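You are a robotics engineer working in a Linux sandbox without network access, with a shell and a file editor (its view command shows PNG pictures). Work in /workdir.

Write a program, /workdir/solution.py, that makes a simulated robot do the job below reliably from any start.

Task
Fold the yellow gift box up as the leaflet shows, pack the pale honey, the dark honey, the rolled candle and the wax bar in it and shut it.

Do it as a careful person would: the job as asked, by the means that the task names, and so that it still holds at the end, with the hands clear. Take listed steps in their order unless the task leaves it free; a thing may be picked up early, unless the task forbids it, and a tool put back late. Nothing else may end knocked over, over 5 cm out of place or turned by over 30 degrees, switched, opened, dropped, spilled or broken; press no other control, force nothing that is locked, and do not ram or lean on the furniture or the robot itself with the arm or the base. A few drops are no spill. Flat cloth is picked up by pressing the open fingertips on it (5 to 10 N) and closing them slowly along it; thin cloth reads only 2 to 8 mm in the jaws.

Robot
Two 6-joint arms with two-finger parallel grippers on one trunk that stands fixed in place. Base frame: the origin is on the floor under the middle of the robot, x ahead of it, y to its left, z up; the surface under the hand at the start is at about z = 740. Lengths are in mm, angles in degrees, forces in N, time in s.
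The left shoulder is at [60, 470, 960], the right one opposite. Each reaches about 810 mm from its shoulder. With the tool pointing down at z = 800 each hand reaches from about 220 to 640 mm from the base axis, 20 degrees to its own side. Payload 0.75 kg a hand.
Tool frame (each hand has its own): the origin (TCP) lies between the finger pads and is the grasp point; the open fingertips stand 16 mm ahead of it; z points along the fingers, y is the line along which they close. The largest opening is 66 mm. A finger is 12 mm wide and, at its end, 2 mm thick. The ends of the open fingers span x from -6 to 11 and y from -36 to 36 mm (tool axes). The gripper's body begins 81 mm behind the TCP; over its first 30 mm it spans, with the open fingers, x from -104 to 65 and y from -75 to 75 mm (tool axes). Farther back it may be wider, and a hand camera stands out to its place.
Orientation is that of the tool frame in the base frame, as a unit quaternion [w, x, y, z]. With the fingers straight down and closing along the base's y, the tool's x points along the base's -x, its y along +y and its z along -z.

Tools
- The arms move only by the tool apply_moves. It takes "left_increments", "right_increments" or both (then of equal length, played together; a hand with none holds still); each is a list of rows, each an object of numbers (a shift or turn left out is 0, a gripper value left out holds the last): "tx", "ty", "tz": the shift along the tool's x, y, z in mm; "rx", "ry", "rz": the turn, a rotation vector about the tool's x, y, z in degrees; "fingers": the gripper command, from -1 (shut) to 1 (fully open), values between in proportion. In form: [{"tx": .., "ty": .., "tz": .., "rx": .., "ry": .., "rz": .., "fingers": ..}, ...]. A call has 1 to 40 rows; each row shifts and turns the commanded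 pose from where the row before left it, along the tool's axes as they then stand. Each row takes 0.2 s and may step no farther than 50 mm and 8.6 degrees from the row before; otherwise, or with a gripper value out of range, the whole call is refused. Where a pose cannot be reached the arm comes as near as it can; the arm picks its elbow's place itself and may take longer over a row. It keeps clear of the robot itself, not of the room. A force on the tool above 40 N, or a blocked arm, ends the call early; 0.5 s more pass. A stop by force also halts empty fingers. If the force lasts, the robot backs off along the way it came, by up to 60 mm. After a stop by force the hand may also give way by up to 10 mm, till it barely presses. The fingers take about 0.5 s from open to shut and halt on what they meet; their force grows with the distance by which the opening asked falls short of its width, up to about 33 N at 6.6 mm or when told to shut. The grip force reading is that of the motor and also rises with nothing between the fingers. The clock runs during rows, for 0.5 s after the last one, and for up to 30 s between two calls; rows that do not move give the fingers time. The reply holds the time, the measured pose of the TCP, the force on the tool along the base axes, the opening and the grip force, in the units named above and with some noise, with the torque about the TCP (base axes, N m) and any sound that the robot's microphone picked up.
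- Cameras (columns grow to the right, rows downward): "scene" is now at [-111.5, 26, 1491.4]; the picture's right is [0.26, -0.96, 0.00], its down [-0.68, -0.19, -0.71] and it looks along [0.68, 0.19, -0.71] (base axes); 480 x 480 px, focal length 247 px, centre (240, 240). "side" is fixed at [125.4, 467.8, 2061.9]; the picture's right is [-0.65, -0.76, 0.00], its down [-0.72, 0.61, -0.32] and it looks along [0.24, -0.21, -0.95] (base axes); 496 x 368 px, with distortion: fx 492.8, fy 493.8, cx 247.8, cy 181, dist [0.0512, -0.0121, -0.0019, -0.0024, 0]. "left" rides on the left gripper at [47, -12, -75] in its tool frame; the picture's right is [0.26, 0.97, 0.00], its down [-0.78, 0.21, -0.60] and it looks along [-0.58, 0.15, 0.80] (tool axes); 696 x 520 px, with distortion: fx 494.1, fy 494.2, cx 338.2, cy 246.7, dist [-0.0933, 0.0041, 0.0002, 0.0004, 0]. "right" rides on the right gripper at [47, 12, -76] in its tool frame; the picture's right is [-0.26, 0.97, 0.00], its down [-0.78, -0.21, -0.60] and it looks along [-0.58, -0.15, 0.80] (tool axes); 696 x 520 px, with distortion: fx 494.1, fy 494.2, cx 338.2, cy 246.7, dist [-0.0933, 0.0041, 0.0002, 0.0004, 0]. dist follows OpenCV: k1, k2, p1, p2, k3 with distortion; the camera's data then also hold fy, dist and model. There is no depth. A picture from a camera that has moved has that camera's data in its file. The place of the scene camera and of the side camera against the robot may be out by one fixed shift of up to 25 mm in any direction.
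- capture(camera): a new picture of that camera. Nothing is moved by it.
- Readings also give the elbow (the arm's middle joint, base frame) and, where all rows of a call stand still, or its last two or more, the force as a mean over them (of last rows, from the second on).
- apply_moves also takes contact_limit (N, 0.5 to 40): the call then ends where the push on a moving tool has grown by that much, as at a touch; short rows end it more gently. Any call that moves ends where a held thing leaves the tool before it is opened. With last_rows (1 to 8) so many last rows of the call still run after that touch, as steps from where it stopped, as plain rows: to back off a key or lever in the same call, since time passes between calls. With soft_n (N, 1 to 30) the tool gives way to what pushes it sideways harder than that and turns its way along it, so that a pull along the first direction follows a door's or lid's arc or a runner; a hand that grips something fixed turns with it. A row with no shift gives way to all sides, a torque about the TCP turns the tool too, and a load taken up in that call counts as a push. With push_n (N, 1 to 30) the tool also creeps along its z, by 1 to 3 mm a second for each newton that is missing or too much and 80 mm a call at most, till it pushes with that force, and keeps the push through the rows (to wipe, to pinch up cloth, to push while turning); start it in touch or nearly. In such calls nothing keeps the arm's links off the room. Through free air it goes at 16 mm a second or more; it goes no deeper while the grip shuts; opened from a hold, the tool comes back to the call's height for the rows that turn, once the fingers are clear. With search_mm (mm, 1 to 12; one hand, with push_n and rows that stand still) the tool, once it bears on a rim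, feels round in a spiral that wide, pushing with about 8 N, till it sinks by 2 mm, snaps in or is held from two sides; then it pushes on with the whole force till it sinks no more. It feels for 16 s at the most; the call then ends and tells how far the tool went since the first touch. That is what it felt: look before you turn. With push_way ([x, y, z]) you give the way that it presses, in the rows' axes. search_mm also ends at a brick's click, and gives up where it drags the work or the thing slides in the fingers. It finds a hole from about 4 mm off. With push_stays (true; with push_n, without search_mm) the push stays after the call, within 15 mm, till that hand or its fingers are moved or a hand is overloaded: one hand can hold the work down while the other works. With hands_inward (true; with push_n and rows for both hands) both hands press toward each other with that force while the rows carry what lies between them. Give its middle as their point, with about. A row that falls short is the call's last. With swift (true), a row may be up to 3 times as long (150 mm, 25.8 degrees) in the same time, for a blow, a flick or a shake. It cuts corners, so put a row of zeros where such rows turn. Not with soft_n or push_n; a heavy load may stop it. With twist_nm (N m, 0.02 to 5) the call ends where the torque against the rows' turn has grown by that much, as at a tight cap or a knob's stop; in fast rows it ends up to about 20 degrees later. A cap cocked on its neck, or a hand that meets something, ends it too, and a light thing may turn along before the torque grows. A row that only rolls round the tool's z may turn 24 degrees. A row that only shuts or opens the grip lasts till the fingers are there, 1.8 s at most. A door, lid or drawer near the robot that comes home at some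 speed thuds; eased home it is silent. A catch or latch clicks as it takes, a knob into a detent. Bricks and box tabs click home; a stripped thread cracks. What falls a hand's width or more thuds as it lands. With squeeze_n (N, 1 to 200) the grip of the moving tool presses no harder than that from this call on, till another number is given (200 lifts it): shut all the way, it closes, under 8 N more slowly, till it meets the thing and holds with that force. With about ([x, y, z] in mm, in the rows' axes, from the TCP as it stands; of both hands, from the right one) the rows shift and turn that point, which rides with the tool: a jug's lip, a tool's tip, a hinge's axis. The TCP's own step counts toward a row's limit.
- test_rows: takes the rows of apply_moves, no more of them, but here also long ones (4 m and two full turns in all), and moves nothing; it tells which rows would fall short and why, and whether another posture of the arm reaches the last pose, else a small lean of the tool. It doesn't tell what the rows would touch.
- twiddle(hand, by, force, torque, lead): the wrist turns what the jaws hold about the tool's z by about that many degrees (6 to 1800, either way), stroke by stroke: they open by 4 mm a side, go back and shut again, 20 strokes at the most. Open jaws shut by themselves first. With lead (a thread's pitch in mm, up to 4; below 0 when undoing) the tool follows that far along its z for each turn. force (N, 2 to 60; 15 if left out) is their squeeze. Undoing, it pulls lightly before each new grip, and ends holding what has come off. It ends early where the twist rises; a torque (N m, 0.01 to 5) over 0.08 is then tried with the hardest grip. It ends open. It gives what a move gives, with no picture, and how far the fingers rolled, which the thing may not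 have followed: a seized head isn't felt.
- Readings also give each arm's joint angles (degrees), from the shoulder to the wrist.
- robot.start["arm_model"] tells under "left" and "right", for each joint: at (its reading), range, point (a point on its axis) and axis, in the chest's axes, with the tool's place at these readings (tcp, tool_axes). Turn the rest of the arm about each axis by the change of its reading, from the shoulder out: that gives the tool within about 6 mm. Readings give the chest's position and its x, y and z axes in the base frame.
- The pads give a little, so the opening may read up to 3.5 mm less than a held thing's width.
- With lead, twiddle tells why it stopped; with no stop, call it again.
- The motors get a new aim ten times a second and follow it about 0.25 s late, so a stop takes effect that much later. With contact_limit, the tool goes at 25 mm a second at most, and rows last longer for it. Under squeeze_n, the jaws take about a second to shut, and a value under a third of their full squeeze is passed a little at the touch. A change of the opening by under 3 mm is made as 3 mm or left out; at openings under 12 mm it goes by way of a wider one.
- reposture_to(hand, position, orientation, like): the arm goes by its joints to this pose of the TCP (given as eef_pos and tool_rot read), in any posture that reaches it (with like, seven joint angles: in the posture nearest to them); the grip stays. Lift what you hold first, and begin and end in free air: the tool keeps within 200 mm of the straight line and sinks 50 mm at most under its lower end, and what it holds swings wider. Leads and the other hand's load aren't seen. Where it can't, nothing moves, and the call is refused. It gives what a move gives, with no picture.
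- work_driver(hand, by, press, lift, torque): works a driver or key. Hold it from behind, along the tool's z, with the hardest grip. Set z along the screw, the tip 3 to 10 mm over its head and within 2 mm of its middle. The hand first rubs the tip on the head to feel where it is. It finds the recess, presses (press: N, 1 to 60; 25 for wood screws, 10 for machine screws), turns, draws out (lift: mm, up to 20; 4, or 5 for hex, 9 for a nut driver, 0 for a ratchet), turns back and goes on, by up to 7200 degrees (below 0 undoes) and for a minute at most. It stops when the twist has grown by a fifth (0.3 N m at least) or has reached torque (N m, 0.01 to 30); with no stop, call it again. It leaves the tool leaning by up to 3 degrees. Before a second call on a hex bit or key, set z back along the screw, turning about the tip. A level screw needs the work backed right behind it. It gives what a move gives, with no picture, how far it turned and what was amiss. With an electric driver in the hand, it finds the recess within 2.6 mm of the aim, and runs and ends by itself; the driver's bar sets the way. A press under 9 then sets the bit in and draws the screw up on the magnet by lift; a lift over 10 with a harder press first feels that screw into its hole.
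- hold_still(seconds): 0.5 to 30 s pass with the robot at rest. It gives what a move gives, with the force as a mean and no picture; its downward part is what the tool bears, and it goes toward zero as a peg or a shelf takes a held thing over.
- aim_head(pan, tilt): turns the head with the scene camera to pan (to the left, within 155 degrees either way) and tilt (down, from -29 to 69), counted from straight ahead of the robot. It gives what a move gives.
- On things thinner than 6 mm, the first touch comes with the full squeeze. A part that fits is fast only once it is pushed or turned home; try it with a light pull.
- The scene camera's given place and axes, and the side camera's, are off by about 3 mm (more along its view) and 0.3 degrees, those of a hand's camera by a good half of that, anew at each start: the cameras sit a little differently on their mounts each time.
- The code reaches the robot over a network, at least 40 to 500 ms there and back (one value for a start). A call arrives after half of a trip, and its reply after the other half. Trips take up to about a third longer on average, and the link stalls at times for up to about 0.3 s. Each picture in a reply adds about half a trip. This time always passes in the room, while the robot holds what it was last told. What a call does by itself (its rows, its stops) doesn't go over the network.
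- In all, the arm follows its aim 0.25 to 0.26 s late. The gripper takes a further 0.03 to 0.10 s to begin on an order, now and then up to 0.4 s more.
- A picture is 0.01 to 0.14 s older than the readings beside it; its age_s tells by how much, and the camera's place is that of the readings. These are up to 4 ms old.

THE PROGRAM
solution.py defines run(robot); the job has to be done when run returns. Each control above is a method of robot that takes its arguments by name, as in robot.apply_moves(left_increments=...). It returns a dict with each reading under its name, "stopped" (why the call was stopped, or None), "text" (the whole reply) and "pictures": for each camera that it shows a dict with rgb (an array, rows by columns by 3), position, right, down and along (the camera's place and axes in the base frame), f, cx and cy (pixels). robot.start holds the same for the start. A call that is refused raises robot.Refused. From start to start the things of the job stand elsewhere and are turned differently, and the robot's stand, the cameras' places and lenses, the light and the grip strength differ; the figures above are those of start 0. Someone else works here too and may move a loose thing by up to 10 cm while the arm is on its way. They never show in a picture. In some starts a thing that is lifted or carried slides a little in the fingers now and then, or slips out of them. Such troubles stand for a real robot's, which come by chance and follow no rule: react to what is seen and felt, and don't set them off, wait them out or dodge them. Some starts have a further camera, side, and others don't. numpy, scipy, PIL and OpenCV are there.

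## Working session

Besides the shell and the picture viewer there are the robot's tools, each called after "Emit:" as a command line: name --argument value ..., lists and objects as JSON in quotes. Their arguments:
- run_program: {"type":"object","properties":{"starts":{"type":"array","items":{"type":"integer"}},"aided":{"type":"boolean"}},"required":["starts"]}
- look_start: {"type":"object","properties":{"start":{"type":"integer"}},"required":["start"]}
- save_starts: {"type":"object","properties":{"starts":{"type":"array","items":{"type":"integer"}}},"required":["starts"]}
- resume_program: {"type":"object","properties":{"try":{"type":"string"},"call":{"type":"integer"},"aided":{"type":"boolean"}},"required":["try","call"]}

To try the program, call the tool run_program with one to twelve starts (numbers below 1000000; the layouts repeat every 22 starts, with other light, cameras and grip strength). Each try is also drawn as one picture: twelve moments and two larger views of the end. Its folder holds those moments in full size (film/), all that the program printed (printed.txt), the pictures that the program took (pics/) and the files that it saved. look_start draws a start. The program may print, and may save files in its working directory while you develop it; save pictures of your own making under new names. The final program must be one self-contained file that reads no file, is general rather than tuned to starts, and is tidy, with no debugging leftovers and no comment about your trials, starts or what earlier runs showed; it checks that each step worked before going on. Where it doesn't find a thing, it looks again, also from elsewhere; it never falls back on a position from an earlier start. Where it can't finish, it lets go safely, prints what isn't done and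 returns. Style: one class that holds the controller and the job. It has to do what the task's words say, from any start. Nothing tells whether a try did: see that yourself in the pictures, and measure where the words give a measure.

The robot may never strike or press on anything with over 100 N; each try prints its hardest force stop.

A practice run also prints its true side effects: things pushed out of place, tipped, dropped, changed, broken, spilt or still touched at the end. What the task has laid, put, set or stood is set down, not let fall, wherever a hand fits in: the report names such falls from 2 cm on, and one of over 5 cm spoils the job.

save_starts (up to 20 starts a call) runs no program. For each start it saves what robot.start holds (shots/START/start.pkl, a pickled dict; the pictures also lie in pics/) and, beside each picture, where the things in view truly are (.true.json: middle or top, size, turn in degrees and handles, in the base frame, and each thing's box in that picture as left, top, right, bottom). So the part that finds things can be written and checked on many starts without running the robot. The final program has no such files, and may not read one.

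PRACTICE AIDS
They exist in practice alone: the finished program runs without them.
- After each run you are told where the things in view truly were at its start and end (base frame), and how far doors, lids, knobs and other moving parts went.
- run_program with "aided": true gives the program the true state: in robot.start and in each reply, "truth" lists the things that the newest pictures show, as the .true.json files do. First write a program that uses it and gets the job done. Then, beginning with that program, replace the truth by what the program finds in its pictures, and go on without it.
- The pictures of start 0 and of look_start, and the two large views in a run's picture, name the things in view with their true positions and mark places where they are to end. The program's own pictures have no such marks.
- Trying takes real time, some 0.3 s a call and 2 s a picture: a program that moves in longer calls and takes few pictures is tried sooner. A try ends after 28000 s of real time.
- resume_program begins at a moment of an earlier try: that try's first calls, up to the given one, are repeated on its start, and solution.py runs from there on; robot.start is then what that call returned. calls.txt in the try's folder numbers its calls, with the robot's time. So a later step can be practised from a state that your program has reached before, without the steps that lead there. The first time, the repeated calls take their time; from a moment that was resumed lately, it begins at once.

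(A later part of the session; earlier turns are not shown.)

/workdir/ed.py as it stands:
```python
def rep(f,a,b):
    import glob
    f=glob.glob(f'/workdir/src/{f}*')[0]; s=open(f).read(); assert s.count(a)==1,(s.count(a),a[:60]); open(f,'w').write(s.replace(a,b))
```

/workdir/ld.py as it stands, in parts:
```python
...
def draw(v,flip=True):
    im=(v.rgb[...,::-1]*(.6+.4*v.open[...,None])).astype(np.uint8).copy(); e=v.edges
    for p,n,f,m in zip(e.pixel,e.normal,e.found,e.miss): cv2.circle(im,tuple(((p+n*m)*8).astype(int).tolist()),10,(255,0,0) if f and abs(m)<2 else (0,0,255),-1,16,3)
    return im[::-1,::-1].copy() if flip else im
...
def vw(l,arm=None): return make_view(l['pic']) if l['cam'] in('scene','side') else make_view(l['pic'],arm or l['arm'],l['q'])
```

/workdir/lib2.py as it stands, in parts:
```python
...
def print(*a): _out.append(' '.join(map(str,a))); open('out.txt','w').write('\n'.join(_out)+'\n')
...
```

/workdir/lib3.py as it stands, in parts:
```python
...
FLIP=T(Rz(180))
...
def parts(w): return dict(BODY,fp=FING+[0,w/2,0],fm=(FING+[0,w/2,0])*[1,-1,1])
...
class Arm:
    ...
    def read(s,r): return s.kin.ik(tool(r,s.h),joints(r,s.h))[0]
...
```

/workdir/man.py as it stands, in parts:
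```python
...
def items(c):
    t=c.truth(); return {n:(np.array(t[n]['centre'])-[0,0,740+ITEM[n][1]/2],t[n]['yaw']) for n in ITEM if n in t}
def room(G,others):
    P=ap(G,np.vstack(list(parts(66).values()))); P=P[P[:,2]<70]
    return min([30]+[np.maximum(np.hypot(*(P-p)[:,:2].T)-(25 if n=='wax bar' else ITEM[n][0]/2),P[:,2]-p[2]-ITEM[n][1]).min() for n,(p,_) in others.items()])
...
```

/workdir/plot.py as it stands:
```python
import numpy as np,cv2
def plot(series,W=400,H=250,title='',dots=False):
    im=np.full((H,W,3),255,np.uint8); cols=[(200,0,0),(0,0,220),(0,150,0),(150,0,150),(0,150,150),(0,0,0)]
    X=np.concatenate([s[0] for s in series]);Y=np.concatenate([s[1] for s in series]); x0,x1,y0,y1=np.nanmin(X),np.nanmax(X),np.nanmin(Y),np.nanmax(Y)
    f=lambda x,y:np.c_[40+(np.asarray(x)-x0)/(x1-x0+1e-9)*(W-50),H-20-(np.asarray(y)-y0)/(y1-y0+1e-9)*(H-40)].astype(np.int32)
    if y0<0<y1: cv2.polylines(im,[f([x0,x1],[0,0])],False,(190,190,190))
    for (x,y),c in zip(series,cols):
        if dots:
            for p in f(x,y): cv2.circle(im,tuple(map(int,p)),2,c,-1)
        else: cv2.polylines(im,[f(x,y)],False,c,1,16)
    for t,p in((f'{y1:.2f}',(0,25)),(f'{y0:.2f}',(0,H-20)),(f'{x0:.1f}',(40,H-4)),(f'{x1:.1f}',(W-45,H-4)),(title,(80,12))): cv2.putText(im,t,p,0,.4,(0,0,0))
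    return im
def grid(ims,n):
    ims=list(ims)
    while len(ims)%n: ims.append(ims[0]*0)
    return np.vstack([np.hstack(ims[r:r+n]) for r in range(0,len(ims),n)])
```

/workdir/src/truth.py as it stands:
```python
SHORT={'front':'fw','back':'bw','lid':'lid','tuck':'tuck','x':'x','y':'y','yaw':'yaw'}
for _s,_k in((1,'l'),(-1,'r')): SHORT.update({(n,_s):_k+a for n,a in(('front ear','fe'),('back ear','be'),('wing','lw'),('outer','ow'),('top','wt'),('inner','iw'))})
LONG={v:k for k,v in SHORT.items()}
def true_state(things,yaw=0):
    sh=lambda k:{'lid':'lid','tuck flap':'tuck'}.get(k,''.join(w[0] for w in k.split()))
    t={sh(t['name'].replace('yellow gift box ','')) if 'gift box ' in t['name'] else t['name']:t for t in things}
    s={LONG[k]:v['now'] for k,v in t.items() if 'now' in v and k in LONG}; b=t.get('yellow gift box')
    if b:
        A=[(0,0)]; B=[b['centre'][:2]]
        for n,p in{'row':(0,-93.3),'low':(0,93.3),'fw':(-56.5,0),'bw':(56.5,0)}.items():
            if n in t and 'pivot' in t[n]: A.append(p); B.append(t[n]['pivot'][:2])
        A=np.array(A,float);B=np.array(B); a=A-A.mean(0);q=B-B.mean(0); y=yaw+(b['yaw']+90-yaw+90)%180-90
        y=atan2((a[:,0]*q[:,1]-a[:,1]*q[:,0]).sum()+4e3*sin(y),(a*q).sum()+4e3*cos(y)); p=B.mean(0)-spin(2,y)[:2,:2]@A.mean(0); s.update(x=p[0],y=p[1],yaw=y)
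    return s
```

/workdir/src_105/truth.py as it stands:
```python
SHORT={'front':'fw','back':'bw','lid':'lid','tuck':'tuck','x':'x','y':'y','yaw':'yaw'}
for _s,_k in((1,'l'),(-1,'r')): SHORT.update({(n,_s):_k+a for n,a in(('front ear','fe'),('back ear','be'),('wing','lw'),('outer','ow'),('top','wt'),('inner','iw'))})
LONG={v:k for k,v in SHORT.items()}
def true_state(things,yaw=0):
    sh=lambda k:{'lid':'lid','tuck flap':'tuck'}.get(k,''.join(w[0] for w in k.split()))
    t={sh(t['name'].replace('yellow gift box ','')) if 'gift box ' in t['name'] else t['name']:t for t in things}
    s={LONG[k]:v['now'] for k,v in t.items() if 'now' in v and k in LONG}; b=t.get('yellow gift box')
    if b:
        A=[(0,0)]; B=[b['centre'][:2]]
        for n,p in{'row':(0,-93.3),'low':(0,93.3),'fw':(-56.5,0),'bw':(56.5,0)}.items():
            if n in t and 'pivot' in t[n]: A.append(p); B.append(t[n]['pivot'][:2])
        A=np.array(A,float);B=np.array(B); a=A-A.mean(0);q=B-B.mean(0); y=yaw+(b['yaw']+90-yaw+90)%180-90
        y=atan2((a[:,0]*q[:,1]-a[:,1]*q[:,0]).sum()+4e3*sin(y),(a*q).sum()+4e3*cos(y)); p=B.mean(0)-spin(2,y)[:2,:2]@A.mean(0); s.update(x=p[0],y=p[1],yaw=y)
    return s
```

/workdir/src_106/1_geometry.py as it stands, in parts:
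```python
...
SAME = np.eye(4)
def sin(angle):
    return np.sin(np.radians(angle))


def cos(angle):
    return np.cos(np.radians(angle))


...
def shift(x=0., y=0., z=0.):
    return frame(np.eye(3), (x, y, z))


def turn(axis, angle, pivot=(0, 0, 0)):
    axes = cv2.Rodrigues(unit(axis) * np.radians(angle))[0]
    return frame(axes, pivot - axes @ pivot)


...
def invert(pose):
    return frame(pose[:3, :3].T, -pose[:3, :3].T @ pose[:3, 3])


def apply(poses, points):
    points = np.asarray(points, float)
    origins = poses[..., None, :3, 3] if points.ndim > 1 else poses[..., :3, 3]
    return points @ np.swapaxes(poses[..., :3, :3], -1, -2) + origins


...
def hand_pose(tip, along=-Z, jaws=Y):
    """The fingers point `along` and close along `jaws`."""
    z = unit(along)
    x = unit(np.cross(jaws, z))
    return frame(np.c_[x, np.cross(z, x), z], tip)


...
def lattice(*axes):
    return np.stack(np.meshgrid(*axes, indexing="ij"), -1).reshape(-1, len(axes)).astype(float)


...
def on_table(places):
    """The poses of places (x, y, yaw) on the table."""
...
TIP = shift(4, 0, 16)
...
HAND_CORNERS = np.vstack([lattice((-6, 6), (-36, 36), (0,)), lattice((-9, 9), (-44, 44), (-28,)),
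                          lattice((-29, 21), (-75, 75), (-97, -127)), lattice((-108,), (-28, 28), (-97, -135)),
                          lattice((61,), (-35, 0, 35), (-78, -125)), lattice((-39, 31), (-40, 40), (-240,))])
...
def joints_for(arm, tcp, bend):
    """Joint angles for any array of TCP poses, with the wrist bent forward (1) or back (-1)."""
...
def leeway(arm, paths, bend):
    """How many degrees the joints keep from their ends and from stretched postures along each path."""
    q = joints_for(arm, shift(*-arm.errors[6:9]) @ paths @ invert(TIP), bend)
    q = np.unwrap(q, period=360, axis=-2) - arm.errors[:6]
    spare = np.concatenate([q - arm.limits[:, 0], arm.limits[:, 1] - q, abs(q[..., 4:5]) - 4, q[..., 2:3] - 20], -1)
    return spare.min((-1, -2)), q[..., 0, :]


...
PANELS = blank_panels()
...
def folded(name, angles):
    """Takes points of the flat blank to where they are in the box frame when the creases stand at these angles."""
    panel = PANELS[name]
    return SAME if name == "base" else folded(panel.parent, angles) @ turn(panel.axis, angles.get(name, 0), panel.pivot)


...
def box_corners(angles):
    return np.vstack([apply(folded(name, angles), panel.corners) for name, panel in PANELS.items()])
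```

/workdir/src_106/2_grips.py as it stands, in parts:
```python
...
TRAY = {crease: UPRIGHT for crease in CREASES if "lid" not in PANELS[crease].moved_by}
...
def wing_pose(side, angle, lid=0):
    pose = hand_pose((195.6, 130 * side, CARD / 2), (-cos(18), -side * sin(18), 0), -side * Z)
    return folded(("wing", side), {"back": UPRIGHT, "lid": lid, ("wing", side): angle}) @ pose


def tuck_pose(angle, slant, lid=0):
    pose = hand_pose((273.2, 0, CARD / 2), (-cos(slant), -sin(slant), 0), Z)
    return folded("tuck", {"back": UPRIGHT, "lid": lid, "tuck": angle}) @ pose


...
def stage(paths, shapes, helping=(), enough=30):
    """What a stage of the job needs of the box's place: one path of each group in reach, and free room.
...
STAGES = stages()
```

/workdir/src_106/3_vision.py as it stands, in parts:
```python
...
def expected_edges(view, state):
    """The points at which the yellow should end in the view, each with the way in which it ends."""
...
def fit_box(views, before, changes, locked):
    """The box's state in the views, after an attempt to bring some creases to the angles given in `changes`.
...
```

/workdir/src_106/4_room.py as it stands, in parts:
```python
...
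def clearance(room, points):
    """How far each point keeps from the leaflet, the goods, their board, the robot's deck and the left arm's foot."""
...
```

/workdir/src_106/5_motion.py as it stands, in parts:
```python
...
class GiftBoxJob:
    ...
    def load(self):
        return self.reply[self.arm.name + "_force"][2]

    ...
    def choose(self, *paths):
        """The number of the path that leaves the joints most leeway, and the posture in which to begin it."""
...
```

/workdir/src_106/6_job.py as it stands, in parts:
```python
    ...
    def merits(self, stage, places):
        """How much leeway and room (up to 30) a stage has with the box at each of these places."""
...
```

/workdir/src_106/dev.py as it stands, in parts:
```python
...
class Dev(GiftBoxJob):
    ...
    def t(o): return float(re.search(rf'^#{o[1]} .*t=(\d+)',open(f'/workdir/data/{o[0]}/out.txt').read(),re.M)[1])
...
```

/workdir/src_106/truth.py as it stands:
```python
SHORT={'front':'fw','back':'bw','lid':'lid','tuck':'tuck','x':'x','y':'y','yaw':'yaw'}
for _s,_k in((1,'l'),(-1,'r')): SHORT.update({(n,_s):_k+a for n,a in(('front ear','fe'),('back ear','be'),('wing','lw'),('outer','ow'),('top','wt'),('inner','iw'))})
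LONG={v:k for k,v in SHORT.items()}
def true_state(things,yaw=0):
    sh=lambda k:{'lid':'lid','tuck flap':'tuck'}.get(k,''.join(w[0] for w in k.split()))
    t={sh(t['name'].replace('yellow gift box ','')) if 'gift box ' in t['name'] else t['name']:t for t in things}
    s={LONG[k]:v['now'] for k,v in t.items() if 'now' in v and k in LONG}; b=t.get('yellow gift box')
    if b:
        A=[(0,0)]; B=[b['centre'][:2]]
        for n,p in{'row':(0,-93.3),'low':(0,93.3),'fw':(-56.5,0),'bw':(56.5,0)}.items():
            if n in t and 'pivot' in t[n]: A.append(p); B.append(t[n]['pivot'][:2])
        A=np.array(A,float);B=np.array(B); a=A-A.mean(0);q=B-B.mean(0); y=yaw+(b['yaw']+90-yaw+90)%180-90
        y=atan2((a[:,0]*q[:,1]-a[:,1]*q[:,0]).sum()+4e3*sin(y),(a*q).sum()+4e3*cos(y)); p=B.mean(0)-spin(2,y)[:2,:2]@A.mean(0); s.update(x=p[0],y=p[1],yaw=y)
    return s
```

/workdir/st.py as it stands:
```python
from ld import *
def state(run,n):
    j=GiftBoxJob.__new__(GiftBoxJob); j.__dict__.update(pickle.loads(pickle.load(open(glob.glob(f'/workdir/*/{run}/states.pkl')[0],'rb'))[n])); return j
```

```bash
cd /workdir && python3 - <<'E'
from ed import rep
rep(5,"key=lambda option: min(option[0], 12) + .1 * option[0] + 3 * (option[1][4] > 0))","key=lambda option: option[0] - .02 * abs(option[1][3]))")
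rep(5,"def choose(self, *paths):","def choose(self, *paths, bends=(1, -1)):")
rep(5,"for number, path in enumerate(paths) for bend in (1, -1)]","for number, path in enumerate(paths) for bend in bends]")
E
cat > t.py <<'E'
from st import *
import lib3
from scipy.spatial import cKDTree
j=state('106_start9',518); j.room.goods={}; j.room.board=None
def pts(G,w): return np.vstack([apply(G,P) for P in lib3.parts(w).values()])
def hp(x,tilt,h,roll): return hand_pose((x,-79,68),(cos(h)*sin(tilt),sin(h)*sin(tilt),-cos(tilt)),Z)@turn(Z,roll)
L=cKDTree(np.vstack([pts(wing_pose(s,a),w) for s in(1,-1) for a,w in [(0,30),(94,20)]+[(a,2) for a in range(0,165,15)]]+[pts(shift(z=z)@wing_pose(-1,a),30) for a in(0,94) for z in(30,60)]+[apply(folded(('wing',-1),{'back':89,('wing',-1):a}),PANELS['wing',-1].corners) for a in range(0,165,10)]))
print('left pts min',L.data.min(0))
places=lattice(range(300,560,15),range(120,400,15),range(-70,41,8))
base=STAGES['lid']; left=SimpleNamespace(groups=base.groups[:-1],room=base.room[:1]*0,enough=30)
left=stage([g for h,g in base.groups[:-1]],[box_corners(TRAY)])
ml=j.merits(left,places); ok=ml>8; places,ml=places[ok],ml[ok]; print(len(places),places.min(0),places.max(0),ml.max(),places[ml.argmax()])
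for g in left.groups: print(np.max([leeway(j.left,on_table((390,275,-40))@p,b)[0] for p in g[1] for b in(1,-1)]))
res=[]
for x in -25,-40:
 for tilt in 50,60,70:
  for h in 60,75,90,105:
   for roll in 0,-25,25,180,155,205:
    G=hp(x,tilt,h,roll); d=L.query(pts(G,0))[0].min()
    if d<20: continue
    P=on_table(places)[:,None]@np.array([G,shift(z=30)@G@shift(z=-60)])
    sp=np.max([leeway(j.right,P,b)[0] for b in(1,-1)],0); c=clearance(j.room,apply(P,HAND_CORNERS)).min((1,2))
    m=np.minimum(np.minimum(ml,2*sp),c); i=m.argmax(); res.append((round(m[i]),int((m>14).sum()),x,tilt,h,roll,round(d),places[i].tolist(),round(sp[i]),round(c[i]),round(pts(G,0)[:,2].min())))
for r in sorted(res)[::-1][:25]: print(r)
E
python3 t.py
```

```text
left pts min [ -93.1 -235.8   67.7]
557 [315. 150. -70.] [465. 390.  34.] 30.0 [360. 240. -70.]
34.78429736367194
33.43862281596152
32.594352082799375
10.119422403369027
24.923337470172626
(16, 1, -40, 70, 60, 205, 21, [420.0, 270.0, 2.0], 8, 43, 29)
(15, 1, -40, 70, 60, 180, 23, [420.0, 270.0, 2.0], 8, 32, 31)
(15, 1, -40, 70, 60, 155, 29, [420.0, 270.0, 2.0], 8, 24, 26)
(15, 1, -40, 70, 60, 25, 22, [420.0, 270.0, 2.0], 8, 48, 26)
(15, 1, -40, 70, 60, 0, 22, [420.0, 270.0, 2.0], 8, 57, 31)
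(12, 0, -25, 70, 60, 155, 24, [420.0, 270.0, 2.0], 6, 39, 26)
(12, 0, -40, 70, 75, 155, 24, [420.0, 270.0, 2.0], 6, 53, 26)
```

```bash
cd /workdir && cat > t.py <<'E'
from st import *
import lib3
from scipy.spatial import cKDTree
j=state('106_start9',518); j.room.goods={}; j.room.board=None
for a in j.left,j.right: a.errors[:]=0
rooms=pickle.load(open('data/rooms.pkl','rb'))
B=[np.r_[r['board']['centre'][:2],r['board']['yaw']] for r in (rooms.values() if isinstance(rooms,dict) else rooms) if r['board']]+[state('106_start2',454).room.board]
print(np.array(B).round().T)
def pts(G,w): return np.vstack([apply(G,P) for P in lib3.parts(w).values()])
def hp(x,tilt,h,roll):
    d=np.array((cos(h)*sin(tilt),sin(h)*sin(tilt),-cos(tilt))); return hand_pose((x+10*cos(h),-89+10*sin(h),68),d,Z)@turn(Z,roll)
L=cKDTree(np.vstack([pts(wing_pose(s,a),w) for s in(1,-1) for a,w in [(0,30),(94,20)]+[(a,2) for a in range(0,165,15)]]+[pts(shift(z=z)@wing_pose(-1,a),30) for a in(0,94) for z in(30,60)]+[apply(folded(('wing',-1),{'back':89,('wing',-1):a}),PANELS['wing',-1].corners) for a in range(0,165,10)]))
T=[cKDTree(np.vstack([pts(tuck_pose(a,s)@F,2) for a in range(0,101,20)])) for s in(0,25,-25) for F in(SAME,FLIP)]
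places=lattice(range(300,560,15),range(100,400,15),range(-70,71,8))
base=STAGES['lid']; G_=[g for h,g in base.groups]
left=stage(G_[:3]+[G_[4]],[box_corners(TRAY)])
ml=j.merits(left,places); ok=ml>8; places,ml=places[ok],ml[ok]; print(len(places),places.min(0),places.max(0))
C=apply(on_table(places),box_corners(TRAY)); MB=np.array([clearance(SimpleNamespace(leaflet=j.room.leaflet,board=b,goods={}),C).min(1) for b in B])
res=[]
for x in -40,-50:
 for tilt in 55,63,70:
  for h in 15,30,45,60:
   for roll in 0,180,155,25:
    G=hp(x,tilt,h,roll); p=pts(G,0); d=L.query(p)[0].min()
    if d<25: continue
    P=on_table(places)[:,None]@np.array([G,shift(z=30)@G@shift(z=-60)])
    lw=[leeway(j.right,P,b) for b in(1,-1)]; sp=np.max([l[0] for l in lw],0); c=clearance(j.room,apply(P,HAND_CORNERS)).min((1,2))
    m=np.minimum(np.minimum(np.minimum(ml,2*sp),c),MB); w=m.max(1).argmin(); i=m[w].argmax()
    res.append((round(m[w,i]),round(m.max(1).mean()),x,tilt,h,roll,round(d),places[i].tolist(),round(sp[i]),round(c[i]),round(p[:,2].min()),[round(t.query(p)[0].min()) for t in T],max(lw,key=lambda l:l[0][i]-.02*abs(l[1][i,3]))[1][i].round()))
for r in sorted(res,key=lambda r:r[:2])[::-1][:22]: print(*r)
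E
python3 t.py
```

```text
[[ 474.  551.  372.  405.  443.  324.  439.  350.  316.  374.  508.  448.]
 [ -84.  -37.  -36.  -93. -144. -162. -135. -168. -238.   50.  -70.   -9.]
 [ 146.  132. -141.  -16.   44.  141.  167.  167.   21.  152.  -94.  124.]]
1062 [315. 100. -70.] [540. 385.  66.]
15 18 -50 70 60 155 32 [435.0, 280.0, 2.0] 8 34 26 [57, 6, 90, 58, 2, 0] [  64.   62.   61.   10.  -14. -124.]
15 18 -50 70 45 25 30 [420.0, 280.0, 10.0] 8 36 26 [32, 1, 79, 33, 1, 1] [ 66.  62.  63.  37. -18.  83.]
15 18 -50 70 45 180 29 [420.0, 280.0, 10.0] 8 32 31 [32, 3, 80, 32, 1, 1] [  67.   62.   62.   40.  -18. -125.]
15 18 -50 70 45 0 28 [420.0, 280.0, 10.0] 9 44 31 [45, 3, 80, 38, 0, 1] [ 66.  61.  63.  37. -17.  58.]
15 18 -40 70 60 155 28 [420.0, 280.0, 10.0] 7 53 26 [54, 6, 91, 57, 3, 1] [ 61.  63.  61. -34. -16. -85.]
15 18 -40 70 45 25 25 [420.0, 280.0, 10.0] 7 46 26 [29, 1, 75, 32, 1, 1] [ 65.  63.  61.  37. -16.  82.]
15 16 -50 70 45 155 36 [420.0, 280.0, 10.0] 8 17 26 [40, 1, 85, 39, 0, 1] [  67.   62.   62.   40.  -18. -149.]
14 17 -40 70 45 180 25 [420.0, 280.0, 10.0] 7 38 31 [32, 2, 77, 28, 1, 1] [  66.   63.   60.   41.  -16. -126.]
14 14 -50 70 15 25 36 [390.0, 280.0, 42.0] 7 68 26 [5, 1, 43, 1, 1, 0] [ 63.  63.  60.  23. -14.  94.]
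14 14 -50 70 15 155 40 [390.0, 280.0, 42.0] 7 48 26 [2, 1, 43, 1, 0, 0] [  64.   63.   59.   26.  -14. -139.]
14 14 -50 70 15 180 38 [390.0, 280.0, 42.0] 7 45 31 [0, 1, 27, 1, 1, 0] [  64.   63.   59.   27.  -14. -114.]
14 14 -50 70 15 0 38 [390.0, 280.0, 42.0] 7 70 31 [14, 1, 46, 2, 1, 1] [ 63.  63.  60.  24. -14.  69.]
14 14 -50 63 30 155 26 [390.0, 280.0, 42.0] 7 75 41 [6, 1, 55, 8, 0, 1] [ 59.  63.  55. -90. -12. -32.]
14 14 -40 70 45 155 29 [420.0, 280.0, 10.0] 7 27 26 [35, 1, 82, 36, 1, 1] [  66.   63.   60.   40.  -16. -150.]
13 13 -50 70 30 155 39 [390.0, 280.0, 42.0] 6 67 26 [13, 0, 65, 18, 1, 1] [ 58.  64.  58. -49. -17. -72.]
13 13 -50 70 30 180 35 [390.0, 280.0, 42.0] 6 68 31 [2, 0, 54, 2, 1, 0] [ 58.  64.  58. -49. -17. -47.]
12 12 -50 70 30 25 33 [375.0, 265.0, 50.0] 6 128 26 [16, 1, 62, 15, 1, 1] [ 54.  64.  58. 111.  26.  -7.]
12 12 -50 70 30 0 35 [375.0, 265.0, 50.0] 6 135 31 [33, 0, 66, 17, 0, 1] [ 54.  64.  57. -70. -26. 149.]
12 12 -40 70 15 25 30 [375.0, 265.0, 50.0] 7 86 26 [1, 0, 39, 1, 0, 1] [ 59.  63.  60. -23. -14. 136.]
12 12 -40 70 15 155 33 [375.0, 265.0, 50.0] 7 57 26 [1, 0, 39, 2, 1, 0] [ 60.  63.  60. -20. -14. -97.]
12 12 -40 70 15 180 32 [375.0, 265.0, 50.0] 7 57 31 [1, 0, 17, 1, 0, 1] [ 60.  63.  60. -20. -13. -72.]
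12 12 -40 70 15 0 31 [375.0, 265.0, 50.0] 7 84 31 [15, 0, 43, 0, 0, 0] [ 59.  63.  60. -24. -14. 111.]
```

```bash
cd /workdir && cat > t2_.py <<'E'
exec(open('t.py').read().split('places=lattice')[0])
base=STAGES['lid']; G_=[g for h,g in base.groups]
for pl in (390,275,-40),(420,270,-10),(420,270,2),(420,280,10),(400,270,10),(440,270,10),(410,280,20),(400,280,30),(380,250,20):
    print(pl,[[round(max(leeway(j.left,on_table(pl)@p,b)[0] for b in(1,-1))) for p in g] for g in G_[:5]])
    p=G_[3]; print('    ',*[joints_for(j.left,on_table(pl)@p[0][k]@invert(TIP),1).round() for k in (0,4,7)])
for x,h,r in (-50,45,0),(-50,52,0),(-50,52,15),(-50,60,0),(-50,60,15),(-46,52,15):
    R={k:apply(hp(x,70,h,r),P) for k,P in lib3.parts(0).items()}; d={k:L.query(v) for k,v in R.items()}
    print(x,h,r,[(k,round(v[0].min()),L.data[v[1][v[0].argmin()]].round()) for k,v in d.items() if v[0].min()<45])
E
python3 t2_.py | tail -n +4
```

```text
(390, 275, -40) [[35], [35], [8, -97, 31, 9, 4, 26], [9, 8], [27, 27]]
     [ 34.  45.  48.  -4. 117. -97.] [ 33.  30.  82.  -3.  90. -96.] [  28.    6.  135.   19.   16. -119.]
(420, 270, -10) [[36], [23], [-94, 19, 9, 6, 9, 30], [0, 1], [31, 30]]
     [ 24.  55.  29.   9. 126. -73.] [ 26.  35.  73.   6.  94. -75.] [ 36.  11. 127. -30.  22. -38.]
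(420, 270, 2) [[35], [15], [-89, 31, -14, 0, 4, 25], [7, 7], [32, 31]]
     [ 20.  50.  39.  13. 119. -64.] [ 24.  34.  75.  10.  91. -66.] [ 39.  13. 124. -36.  28. -19.]
(420, 280, 10) [[34], [9], [-86, 32, -92, 3, 3, 23], [12, 6], [32, 32]]
     [ 17.  46.  47.  15. 114. -60.] [ 21.  32.  79.  11.  89. -61.] [ 39.  14. 123. -37.  32. -11.]
(400, 270, 10) [[33], [17], [-86, 31, -92, 6, 4, 25], [16, 1], [31, 31]]
     [ 19.  41.  56.  15. 110. -59.] [ 23.  29.  83.  12.  87. -60.] [ 43.  12. 125. -38.  33.  -6.]
(440, 270, 10) [[35], [-9], [-84, 33, -91, 3, -1, 19], [4, 6], [35, 34]]
     [ 18.  55.  30.  16. 122. -57.] [ 21.  36.  71.  11.  92. -60.] [ 39.  17. 118. -35.  33. -14.]
(410, 280, 20) [[33], [4], [-81, 30, -90, 12, 1, 22], [19, -6], [33, 25]]
     [ 15.  39.  60.  18. 107. -54.] [ 20.  28.  84.  14.  85. -54.] [ 42.  15. 121. -37.  38.   1.]
(400, 280, 30) [[32], [5], [-76, 27, -87, 22, -4, 17], [26, -16], [34, 13]]
     [ 12.  33.  71.  21. 100. -48.] [ 19.  25.  91.  17.  80. -46.] [ 44.  16. 119. -36.  44.  10.]
(380, 250, 20) [[33], [10], [-79, 29, -90, 18, -2, 19], [24, -12], [33, 18]]
     [ 19.  34.  68.  19. 102. -51.] [ 25.  26.  89.  16.  82. -50.] [ 49.  15. 121. -37.  41.   7.]
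-50 45 0 [('rail', 28, array([ -59., -144.,  197.]))]
-50 52 0 [('rail', 25, array([ -58., -149.,  197.]))]
-50 52 15 [('rail', 30, array([ -61., -139.,  197.]))]
-50 60 0 [('rail', 24, array([ -58., -149.,  197.]))]
-50 60 15 [('rail', 27, array([ -58., -149.,  197.]))]
-46 52 15 [('rail', 28, array([ -59., -144.,  197.]))]
```

```bash
cd /workdir && sed -n '/^def edge_matches/,$p;/^def overlay/,$p' src/3_vision.py | awk '!seen[NR]++' | head -0; grep -n "^def " src/3_vision.py; sed -n '/^def overlay/,$p' src/3_vision.py; cat u6.py
```

```text
11:def project(view, points):
22:def sample(image, pixels):
28:def camera_pose(picture):
33:def make_view(picture, arm=None, q=None):
67:def mount_camera(view):
73:def silhouette(view, poses, scale=1):
82:def climb(score, start, steps, rounds):
98:def overlay(views, state):
111:def expected_edges(view, state):
141:def edge_strength(view, edges, offsets):
150:def match_score(view, state):
159:def match_edges(view, state, radius):
172:def twist(axis, pivot=None):
177:def adjust(views, state, guess, spread, tolerance, jitter=1., calibrate=False):
213:def refine(views, state, guess, spread, radii, jitter=1.):
222:def fit_box(views, before, changes, locked):
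250:def support(views):
def overlay(views, state):
    """The box moved on the table to where it best covers the yellow in the views."""
    shape = panel_poses(dict(state, x=0, y=0, yaw=0))
    small = [cv2.resize(view.card, None, fx=.25, fy=.25, interpolation=cv2.INTER_AREA) for view in views]

    def score(place):
        poses = on_table(place) @ shift(z=-TABLE_Z) @ shape
        return sum((card * silhouette(view, poses, 4)).sum() for view, card in zip(views, small))

    place, _ = climb(score, [state[key] for key in STATE[:3]], (8, 8, 4), 4)
    return {**state, **dict(zip(STATE, place))}


def expected_edges(view, state):
    """The points at which the yellow should end in the view, each with the way in which it ends."""
    poses = panel_poses(state)
    eye = view.camera[:3, 3]
    axes, origins = poses[EDGE_PANEL, :3, :3], poses[EDGE_PANEL, :3, 3]
    middle = np.einsum("nij,nj->ni", axes[..., :2], EDGES[:, 1:3]) + axes[..., 2] * CARD / 2 + origins
    outward = np.einsum("nij,nj->ni", axes[..., :2], EDGES[:, 3:5])
    facing = axes[..., 2] * np.sign(((eye - middle) * axes[..., 2]).sum(1))[:, None]
    near, far = middle + facing * CARD / 2, middle - facing * CARD / 2
    pixel, far_pixel, along, out = project(view, np.array([near, far, near + np.cross(facing, outward), near + outward]))
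    normal = unit((along - pixel) @ [[0, -1], [1, 0]])
    normal *= np.sign(((out - pixel) * normal).sum(1))[:, None]
    band = ((far_pixel - pixel) * normal).sum(1)
    cover = silhouette(view, poses)
    backed = sample(cover, pixel + normal * (np.maximum(band, 0) + 3.5)[:, None]) > 0
    seen = sample(view.open, pixel) > .9
    for number, (pose, panel) in enumerate(zip(poses, PANELS.values())):
        start, stop = (apply(shift(z=-CARD / 2) @ invert(pose), points) for points in (eye, near))
        behind = np.flatnonzero(seen & (stop[:, 2] * start[2] < 0) & (EDGE_PANEL != number))
        crossing = start + (stop[behind] - start) * (start[2] / (start[2] - stop[behind, 2]))[:, None]
        seen[behind] = (crossing[:, :2] @ panel.outward.T > panel.reach + 2).any(1) | (norm(crossing - stop[behind]) < 3)
    kind = EDGES[:, 5]
    front = seen & (~backed | (kind == 2) | (kind == 1) & (band > 1))
    rear = seen & backed & (kind == 1) & (band > 1.5)
    return SimpleNamespace(
        panel=np.r_[EDGE_PANEL[front], EDGE_PANEL[rear]], point=np.r_[near[front], far[rear]], poses=poses, cover=cover,
        pixel=np.r_[pixel[front], far_pixel[rear]], normal=np.r_[normal[front], -normal[rear]],
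        weight=np.where(np.r_[kind[front], kind[rear]] > 0, 1, .3))


def edge_strength(view, edges, offsets):
    """How sharply (0 to 1) the yellow ends at these distances from each expected edge."""
    spots = edges.pixel[:, None] + edges.normal[:, None] * offsets[:, None]
    along = edges.normal[:, None] @ [[0, -1], [1, 0]]
    inside, outside = (sum(sample(view.yellow, spots + edges.normal[:, None] * step + along * slide)
                           for slide in (-2.5, 0, 2.5)) / 3 for step in (-1.2, 1.2))
    return np.maximum(inside - outside, 0) / 130 * (sample(view.open, spots) > .9)


def match_score(view, state):
    """Grows with each expected edge and face that shows, and falls with each that doesn't."""
    edges = expected_edges(view, state)
    if not len(edges.panel):
        return 0
    strength = edge_strength(view, edges, np.arange(-2, 2.1)).max(1)
    return (edges.weight * (np.minimum(strength / .3, 1) - .45)).sum() + (view.card * edges.cover).sum() / 150


def match_edges(view, state, radius):
    """Notes in the view where each expected edge is really seen, within a radius in pixels."""
    view.edges = edges = expected_edges(view, state)
    edges.local = np.einsum("nji,nj->ni", edges.poses[edges.panel, :3, :3], edges.point - edges.poses[edges.panel, :3, 3])
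    edges.found = np.zeros(len(edges.panel), bool)
    if len(edges.panel):
        offsets = np.arange(-radius, radius + .1, .5)
        strength = edge_strength(view, edges, offsets)
        best = (np.sqrt(strength) * (1 - .4 * (offsets / max(radius, 8)) ** 2)).argmax(1)
        edges.found = (strength[np.arange(len(best)), best] > .12) & (abs(offsets[best]) < radius)
        edges.pixel = edges.pixel + edges.normal * offsets[best, None]


def twist(axis, pivot=None):
    """The motion of a degree about an axis through a pivot or, without one, of a millimetre along it."""
    return np.r_[0, 0, 0, axis] if pivot is None else np.radians(np.r_[axis, np.cross(pivot, axis)])


def adjust(views, state, guess, spread, tolerance, jitter=1., calibrate=False):
    """One robust Gauss-Newton step on the matched edges.

    It moves the box's state, held to a guess by its spread, each view's own jitter and, when calibrating, the
    errors of the arm that took the views.
    """
    arm, poses, count = views[0].arm, panel_poses(state), len(STATE)
    creases = [twist(pose[:3, :3] @ panel.axis, apply(pose, panel.pivot)) for pose, panel in zip(poses, PANELS.values())]
    scale = np.r_[[spread.get(key, 0) for key in STATE], ERROR_SPREAD * calibrate, np.tile(JITTER_SPREAD * jitter, len(views))]
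    away = np.concatenate([[state[key] - guess[key] for key in STATE], arm.errors] + [view.jitter for view in views])
    matrix, pull = np.eye(len(scale)), -away * (scale > 0) / np.maximum(scale, 1e-9)
    for number, view in enumerate(views):
        edges, camera = view.edges, view.camera
        points = np.einsum("nij,nj->ni", poses[edges.panel, :3, :3], edges.local) + poses[edges.panel, :3, 3]
        misses = ((project(view, points + np.array([0 * X, X, Y, Z])[:, None]) - edges.pixel) * edges.normal).sum(2)
        edges.miss, slope = misses[0], (misses[1:] - misses[0]).T
        _, pivots, axes = chain(arm, view.q + arm.errors[:6])
        mount = [twist(axis) for axis in camera[:3, :3].T] + [twist(axis, camera[:3, 3]) for axis in camera[:3, :3].T]
        body = [twist(axis, pivot) for axis, pivot in zip(axes, pivots)] + [twist(X), twist(Y), twist(Z)]
        lever = np.c_[np.cross(points, slope), slope]
        rows = np.zeros((len(points), len(scale)))
        rows[:, :count] = lever @ np.array([twist(X), twist(Y)] + creases).T * MOVED_BY[edges.panel]
        rows[:, count:count + 15] = -lever @ np.array(body + mount).T
        rows[:, count + 15 + 6 * number:count + 21 + 6 * number] = rows[:, count + 9:count + 15]
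        rows *= scale
        weight = edges.found * edges.weight / (1 + (edges.miss / tolerance) ** 2) ** 2 / (2 * tolerance ** 2)
        matrix += rows.T @ (rows * weight[:, None])
        pull -= rows.T @ (weight * edges.miss)
    step = np.linalg.solve(matrix, pull) * scale
    arm.errors = arm.errors + step[count:count + 15]
    for view, change in zip(views, step[count + 15:].reshape(-1, 6)):
        view.jitter = view.jitter + change
        mount_camera(view)
    return {key: state[key] + change for key, change in zip(STATE, step)}


def refine(views, state, guess, spread, radii, jitter=1.):
    for radius in radii:
        for view in views:
            match_edges(view, state, radius)
        for _ in range(2):
            state = adjust(views, state, guess, spread, radius / 2, jitter)
    return state


def fit_box(views, before, changes, locked):
    """The box's state in the views, after an attempt to bring some creases to the angles given in `changes`.

    It also gives the least lead in score that the angles found for those creases have over much different ones.
    """
    def score(option):
        return sum(match_score(view, option) for view in views)

    bent = [crease for crease in CREASES if crease in changes or before[crease] > 15 and crease not in locked]
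    spread = {**dict.fromkeys(CREASES, 1.5), **dict.fromkeys(bent, 5), **dict.fromkeys(changes, 15), **LOOSE}
    options = []
    for part in (1, .5, 0) if changes else [0]:
        guess = {**before, **{crease: before[crease] + part * (angle - before[crease]) for crease, angle in changes.items()}}
        rough = overlay(views, guess)
        starts = [guess] + [dict(rough, x=rough["x"] + x, y=rough["y"] + y) for x, y in lattice((-18, -9, 0, 9), (-8, 0, 8))]
        options += [refine(views, start, guess, spread, (14, 8, 5), jitter=0) for start in starts]
    state, lead = max(options, key=score), np.inf
    for crease in bent:
        aim = changes.get(crease, before[crease])
        angles = np.r_[state[crease], np.arange(max(min(before[crease], aim) - 20, -4), max(before[crease], aim) + 20, 2.)]
        doubts = np.minimum(abs(angles - aim) / 5, 2) if crease in changes else abs(angles - aim)
        scores = np.array([score({**state, crease: angle}) for angle in angles]) - doubts
        state[crease] = angles[scores.argmax()]
        if crease in changes:
            lead = min(lead, scores.max() - scores[abs(angles - state[crease]) > 18].max())
    return refine(views, state, {**before, **{crease: state[crease] for crease in bent}}, spread, (6, 4, 3)), lead


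def support(views):
    """How many of the expected edge points were seen in their place, and what share that is."""
    good = np.concatenate([view.edges.found & (abs(view.edges.miss) < 2) for view in views])
    return good.sum(), good.sum() / max(len(good), 1)


from ld import *
# replays the looks of a run
for d in sorted(glob.glob('data/'+sys.argv[1]+'*')):
    L=load(d); o=[]; last=None
    for l in L:
        if 'look' not in l['stack'] or l['state']==last or l['n']<int((sys.argv+[0])[2]): continue
        last=l['state']; v=vw(l); s,lead=fit_box([v],l['state'],l['changes'],l['locked']); T=l['T']
        o.append(f"{l['n']}:{support([v])[1]:.2f}"+(f" L{lead:.0f}" if lead<1e3 else '')+''.join(f' {SHORT[k]}={s[k]:.0f}/{T.get(k,0):.0f}' for k in CREASES if abs(s[k]-T.get(k,0))>4 and T.get(k,0)>-3))
    print(d[5:],' | '.join(o))
```

```bash
cd /workdir && cat u7.py; grep -h LOOK data/106_start*/out.txt | grep -oE "[a-z]+=-?[0-9]+/-?[0-9]+" | awk -F'[=/]' '{d=$2-$3; if(d<0)d=-d; if(d>5) print $0}' | grep -vE "^(lwt|liw|lfe|rfe)" | tr '\n' ' '; python3 u7.py 106_start7 "[294,295]" "('outer',-1)"; ls data/106_start7 | tail -5
```

```text
from ld import *
# u7.py run n crease : shows a look and the scores of a crease
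L=load('data/'+sys.argv[1]); ims=[]
for n in eval(sys.argv[2]):
    l=min(L,key=lambda l:abs(l['n']-n)); v=vw(l); s,lead=fit_box([v],l['state'],l['changes'],l['locked']); ims.append(draw(v))
    for k in sys.argv[3:]:
        c=LONG[k]; t=l['T'].get(c,0); print(l['n'],k,round(l['state'][c]),round(s[c]),t,[(a,round(match_score(v,{**s,c:a}))) for a in range(int(t)-28,int(t)+21,4)])
cv2.imwrite('v/a.png',np.hstack(ims))
rbe=0/-12 rbe=-0/-12 rbe=-0/-12 lid=94/87 tuck=82/92 lid=97/91 tuck=81/89 rbe=-0/-13 rbe=-0/-13 rbe=-0/-13 row=34/41 lid=92/85 tuck=83/94 lid=95/89 tuck=82/90 rbe=0/-11 rbe=-0/-11 rbe=-0/-11 row=17/39 row=17/39 row=17/39 rbe=-0/-12 rbe=-0/-12 rbe=-0/-12 rwt=89/83 riw=89/98 lid=94/86 tuck=83/94 lid=101/90 tuck=81/89 pic0254.pkl
pic0264.pkl
pic0295.pkl
pic0299.pkl
states.pklTraceback (most recent call last):
  File "/workdir/u7.py", line 7, in <module>
    c=LONG[k]; t=l['T'].get(c,0); print(l['n'],k,round(l['state'][c]),round(s[c]),t,[(a,round(match_score(v,{**s,c:a}))) for a in range(int(t)-28,int(t)+21,4)])
      ~~~~^^^
KeyError: "('outer',-1)"
```

```bash
cd /workdir && grep -n LOOK data/106_start7/out.txt | tail -6;  python3 u7.py 106_start7 "[264,295]" row
```

```text
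230:LOOK 1 [456.1 347.3 -16.1] d [ 9.4 -1.4 -0.1] lfe=88/69 rfe=87/69
244:LOOK 1 [455.7 345.  -16.5] d [ 9.2 -1.2 -0.2] lfe=87/70 row=40/39
257:LOOK 1 [456.8 346.7 -16.5] d [ 8.7 -1.2 -0.2] low=39/38
270:LOOK 1 [456.1 347.  -14.6] d [ 8.7 -1.1 -0.5] bw=84/86 low=39/38 row=17/39
303:LOOK 1 [448.6 323.2 -15.6] d [ 9.9 -1.8  0.1] lwt=89/81 liw=89/98 row=17/39
309:LOOK 1 [449.1 322.9 -15.6] d [10.4 -2.   0.1] lwt=89/81 liw=89/98 row=17/39
264 row 39 17 38.8 [(10, 785), (14, 787), (18, 787), (22, 785), (26, 777), (30, 772), (34, 768), (38, 765), (42, 764), (46, 762), (50, 761), (54, 760), (58, 759)]
295 row 17 17 38.8 [(10, 735), (14, 737), (18, 738), (22, 737), (26, 732), (30, 728), (34, 726), (38, 724), (42, 723), (46, 720), (50, 718), (54, 716), (58, 712)]
```

View /workdir/v/a.png

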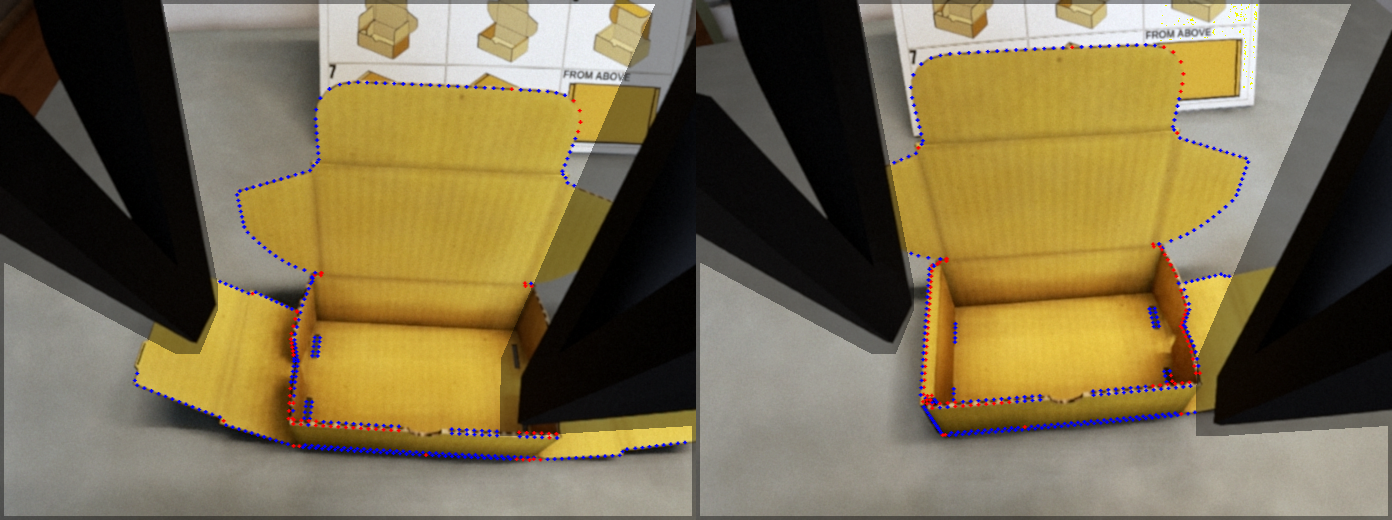

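```bash
cd /workdir && cat > t.py <<'E'
from ld import *
L=load('data/106_start7'); ims=[]
for n in 264,295:
    l=min(L,key=lambda l:abs(l['n']-n)); v=vw(l); print({SHORT.get(k,k):round(x) for k,x in l['state'].items()}); s,lead=fit_box([v],l['state'],l['changes'],l['locked']); print({SHORT.get(k,k):round(x) for k,x in s.items()},v.jitter)
    s['outer',-1]=38.5; s['top',-1]=s['inner',-1]=1; v.edges=e=expected_edges(v,s); e.found=np.ones(len(e.panel),bool); e.miss=np.zeros(len(e.panel)); ims.append(draw(v)[220:,380:])
cv2.imwrite('v/a.png',cv2.resize(np.hstack(ims),None,fx=1.5,fy=1.5))
E
python3 t.py
```

```text
{'x': 457, 'y': 347, 'yaw': -16, 'fw': 86, 'bw': 72, 'lid': 2, 'tuck': 5, 'lfe': 86, 'lbe': 76, 'llw': 2, 'low': 39, 'lwt': 0, 'liw': 0, 'rfe': 86, 'rbe': 78, 'rlw': 2, 'row': 39, 'rwt': 0, 'riw': 0}
{'x': 456, 'y': 347, 'yaw': -15, 'fw': 86, 'bw': 84, 'lid': 1, 'tuck': 4, 'lfe': 85, 'lbe': 79, 'llw': 3, 'low': 39, 'lwt': 0, 'liw': 0, 'rfe': 86, 'rbe': 78, 'rlw': 2, 'row': 17, 'rwt': 0, 'riw': 0} [-0. -0.  0.  0. -0. -0.]
{'x': 451, 'y': 328, 'yaw': -15, 'fw': 86, 'bw': 84, 'lid': 1, 'tuck': 4, 'lfe': 89, 'lbe': 89, 'llw': 3, 'low': 89, 'lwt': 89, 'liw': 89, 'rfe': 86, 'rbe': 78, 'rlw': 2, 'row': 17, 'rwt': 0, 'riw': 0}
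{'x': 449, 'y': 323, 'yaw': -16, 'fw': 88, 'bw': 86, 'lid': 0, 'tuck': 3, 'lfe': 89, 'lbe': 89, 'llw': 3, 'low': 88, 'lwt': 89, 'liw': 89, 'rfe': 86, 'rbe': 78, 'rlw': 2, 'row': 17, 'rwt': 0, 'riw': 0} [ 0.   0.1 -0.2 -0.   0.   0. ]
```

View /workdir/v/a.png

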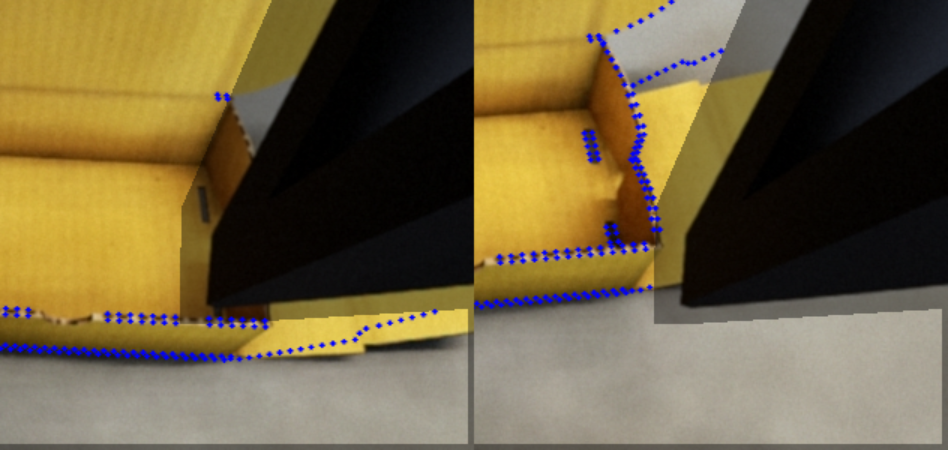

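```bash
cd /workdir && cat > t.py <<'E'
from ld import *
L=load('data/106_start7')
for l in L[-4:]:
    T=l['T']; B=invert(on_table([T['x'],T['y'],T['yaw']]))
    print(l['n'],l['pic'].get('age_s'),[(k[16:],apply(B,v['centre']).round(),k in l['seen']) for k,v in l['things'].items() if 'right' in k and 'wall' in k or 'front ear' in k],T['outer',-1],T['front ear',1],T['front ear',-1])
print(L[-1]['things']['yellow gift box right outer wall'])
E
python3 t.py; ls runs/106_start7/film
```

```text
254 0.053 [('right wall top', array([  -0., -146.,   43.]), False), ('right inner wall', array([   0., -172.,   65.]), False), ('right outer wall', array([  -0., -118.,   21.]), False), ('right front ear', array([-34., -92.,  33.]), True), ('left front ear', array([-34.,  92.,  33.]), True)] 38.8 85.8 85.6
264 0.03 [('right wall top', array([  -5., -146.,   43.]), False), ('right inner wall', array([  -6., -172.,   65.]), False), ('right outer wall', array([  -4., -118.,   21.]), False), ('right front ear', array([-34., -92.,  34.]), True), ('left front ear', array([-34.,  91.,  34.]), True)] 38.8 85.8 85.6
295 0.046 [('right wall top', array([   1., -121.,   43.]), False), ('right inner wall', array([   1., -147.,   65.]), False), ('right outer wall', array([  2., -93.,  21.]), False), ('right front ear', array([-32., -92.,  33.]), True), ('left front ear', array([-33.,  89.,  33.]), True)] 38.8 89.5 85.5
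299 0.043 [('right wall top', array([   1., -121.,   43.]), False), ('right inner wall', array([   1., -147.,   65.]), False), ('right outer wall', array([  2., -93.,  21.]), False), ('right front ear', array([-32., -92.,  33.]), True), ('left front ear', array([-33.,  89.,  33.]), True)] 38.8 89.5 85.5
{'name': 'yellow gift box right outer wall', 'centre': [415.0, 235.0, 761.0], 'moves': 'turns', 'axis': [-0.96, 0.28, 0.0], 'pivot': [422.0, 258.0, 741.0], 'now': 38.4, 'shut_open': [90.0, 0.0]}
00_0s.png
01_11s.png
02_44s.png
03_77s.png
04_101s.png
05_151s.png
06_203s.png
07_259s.png
08_322s.png
09_399s.png
10_535s.png
11_635s.png
```

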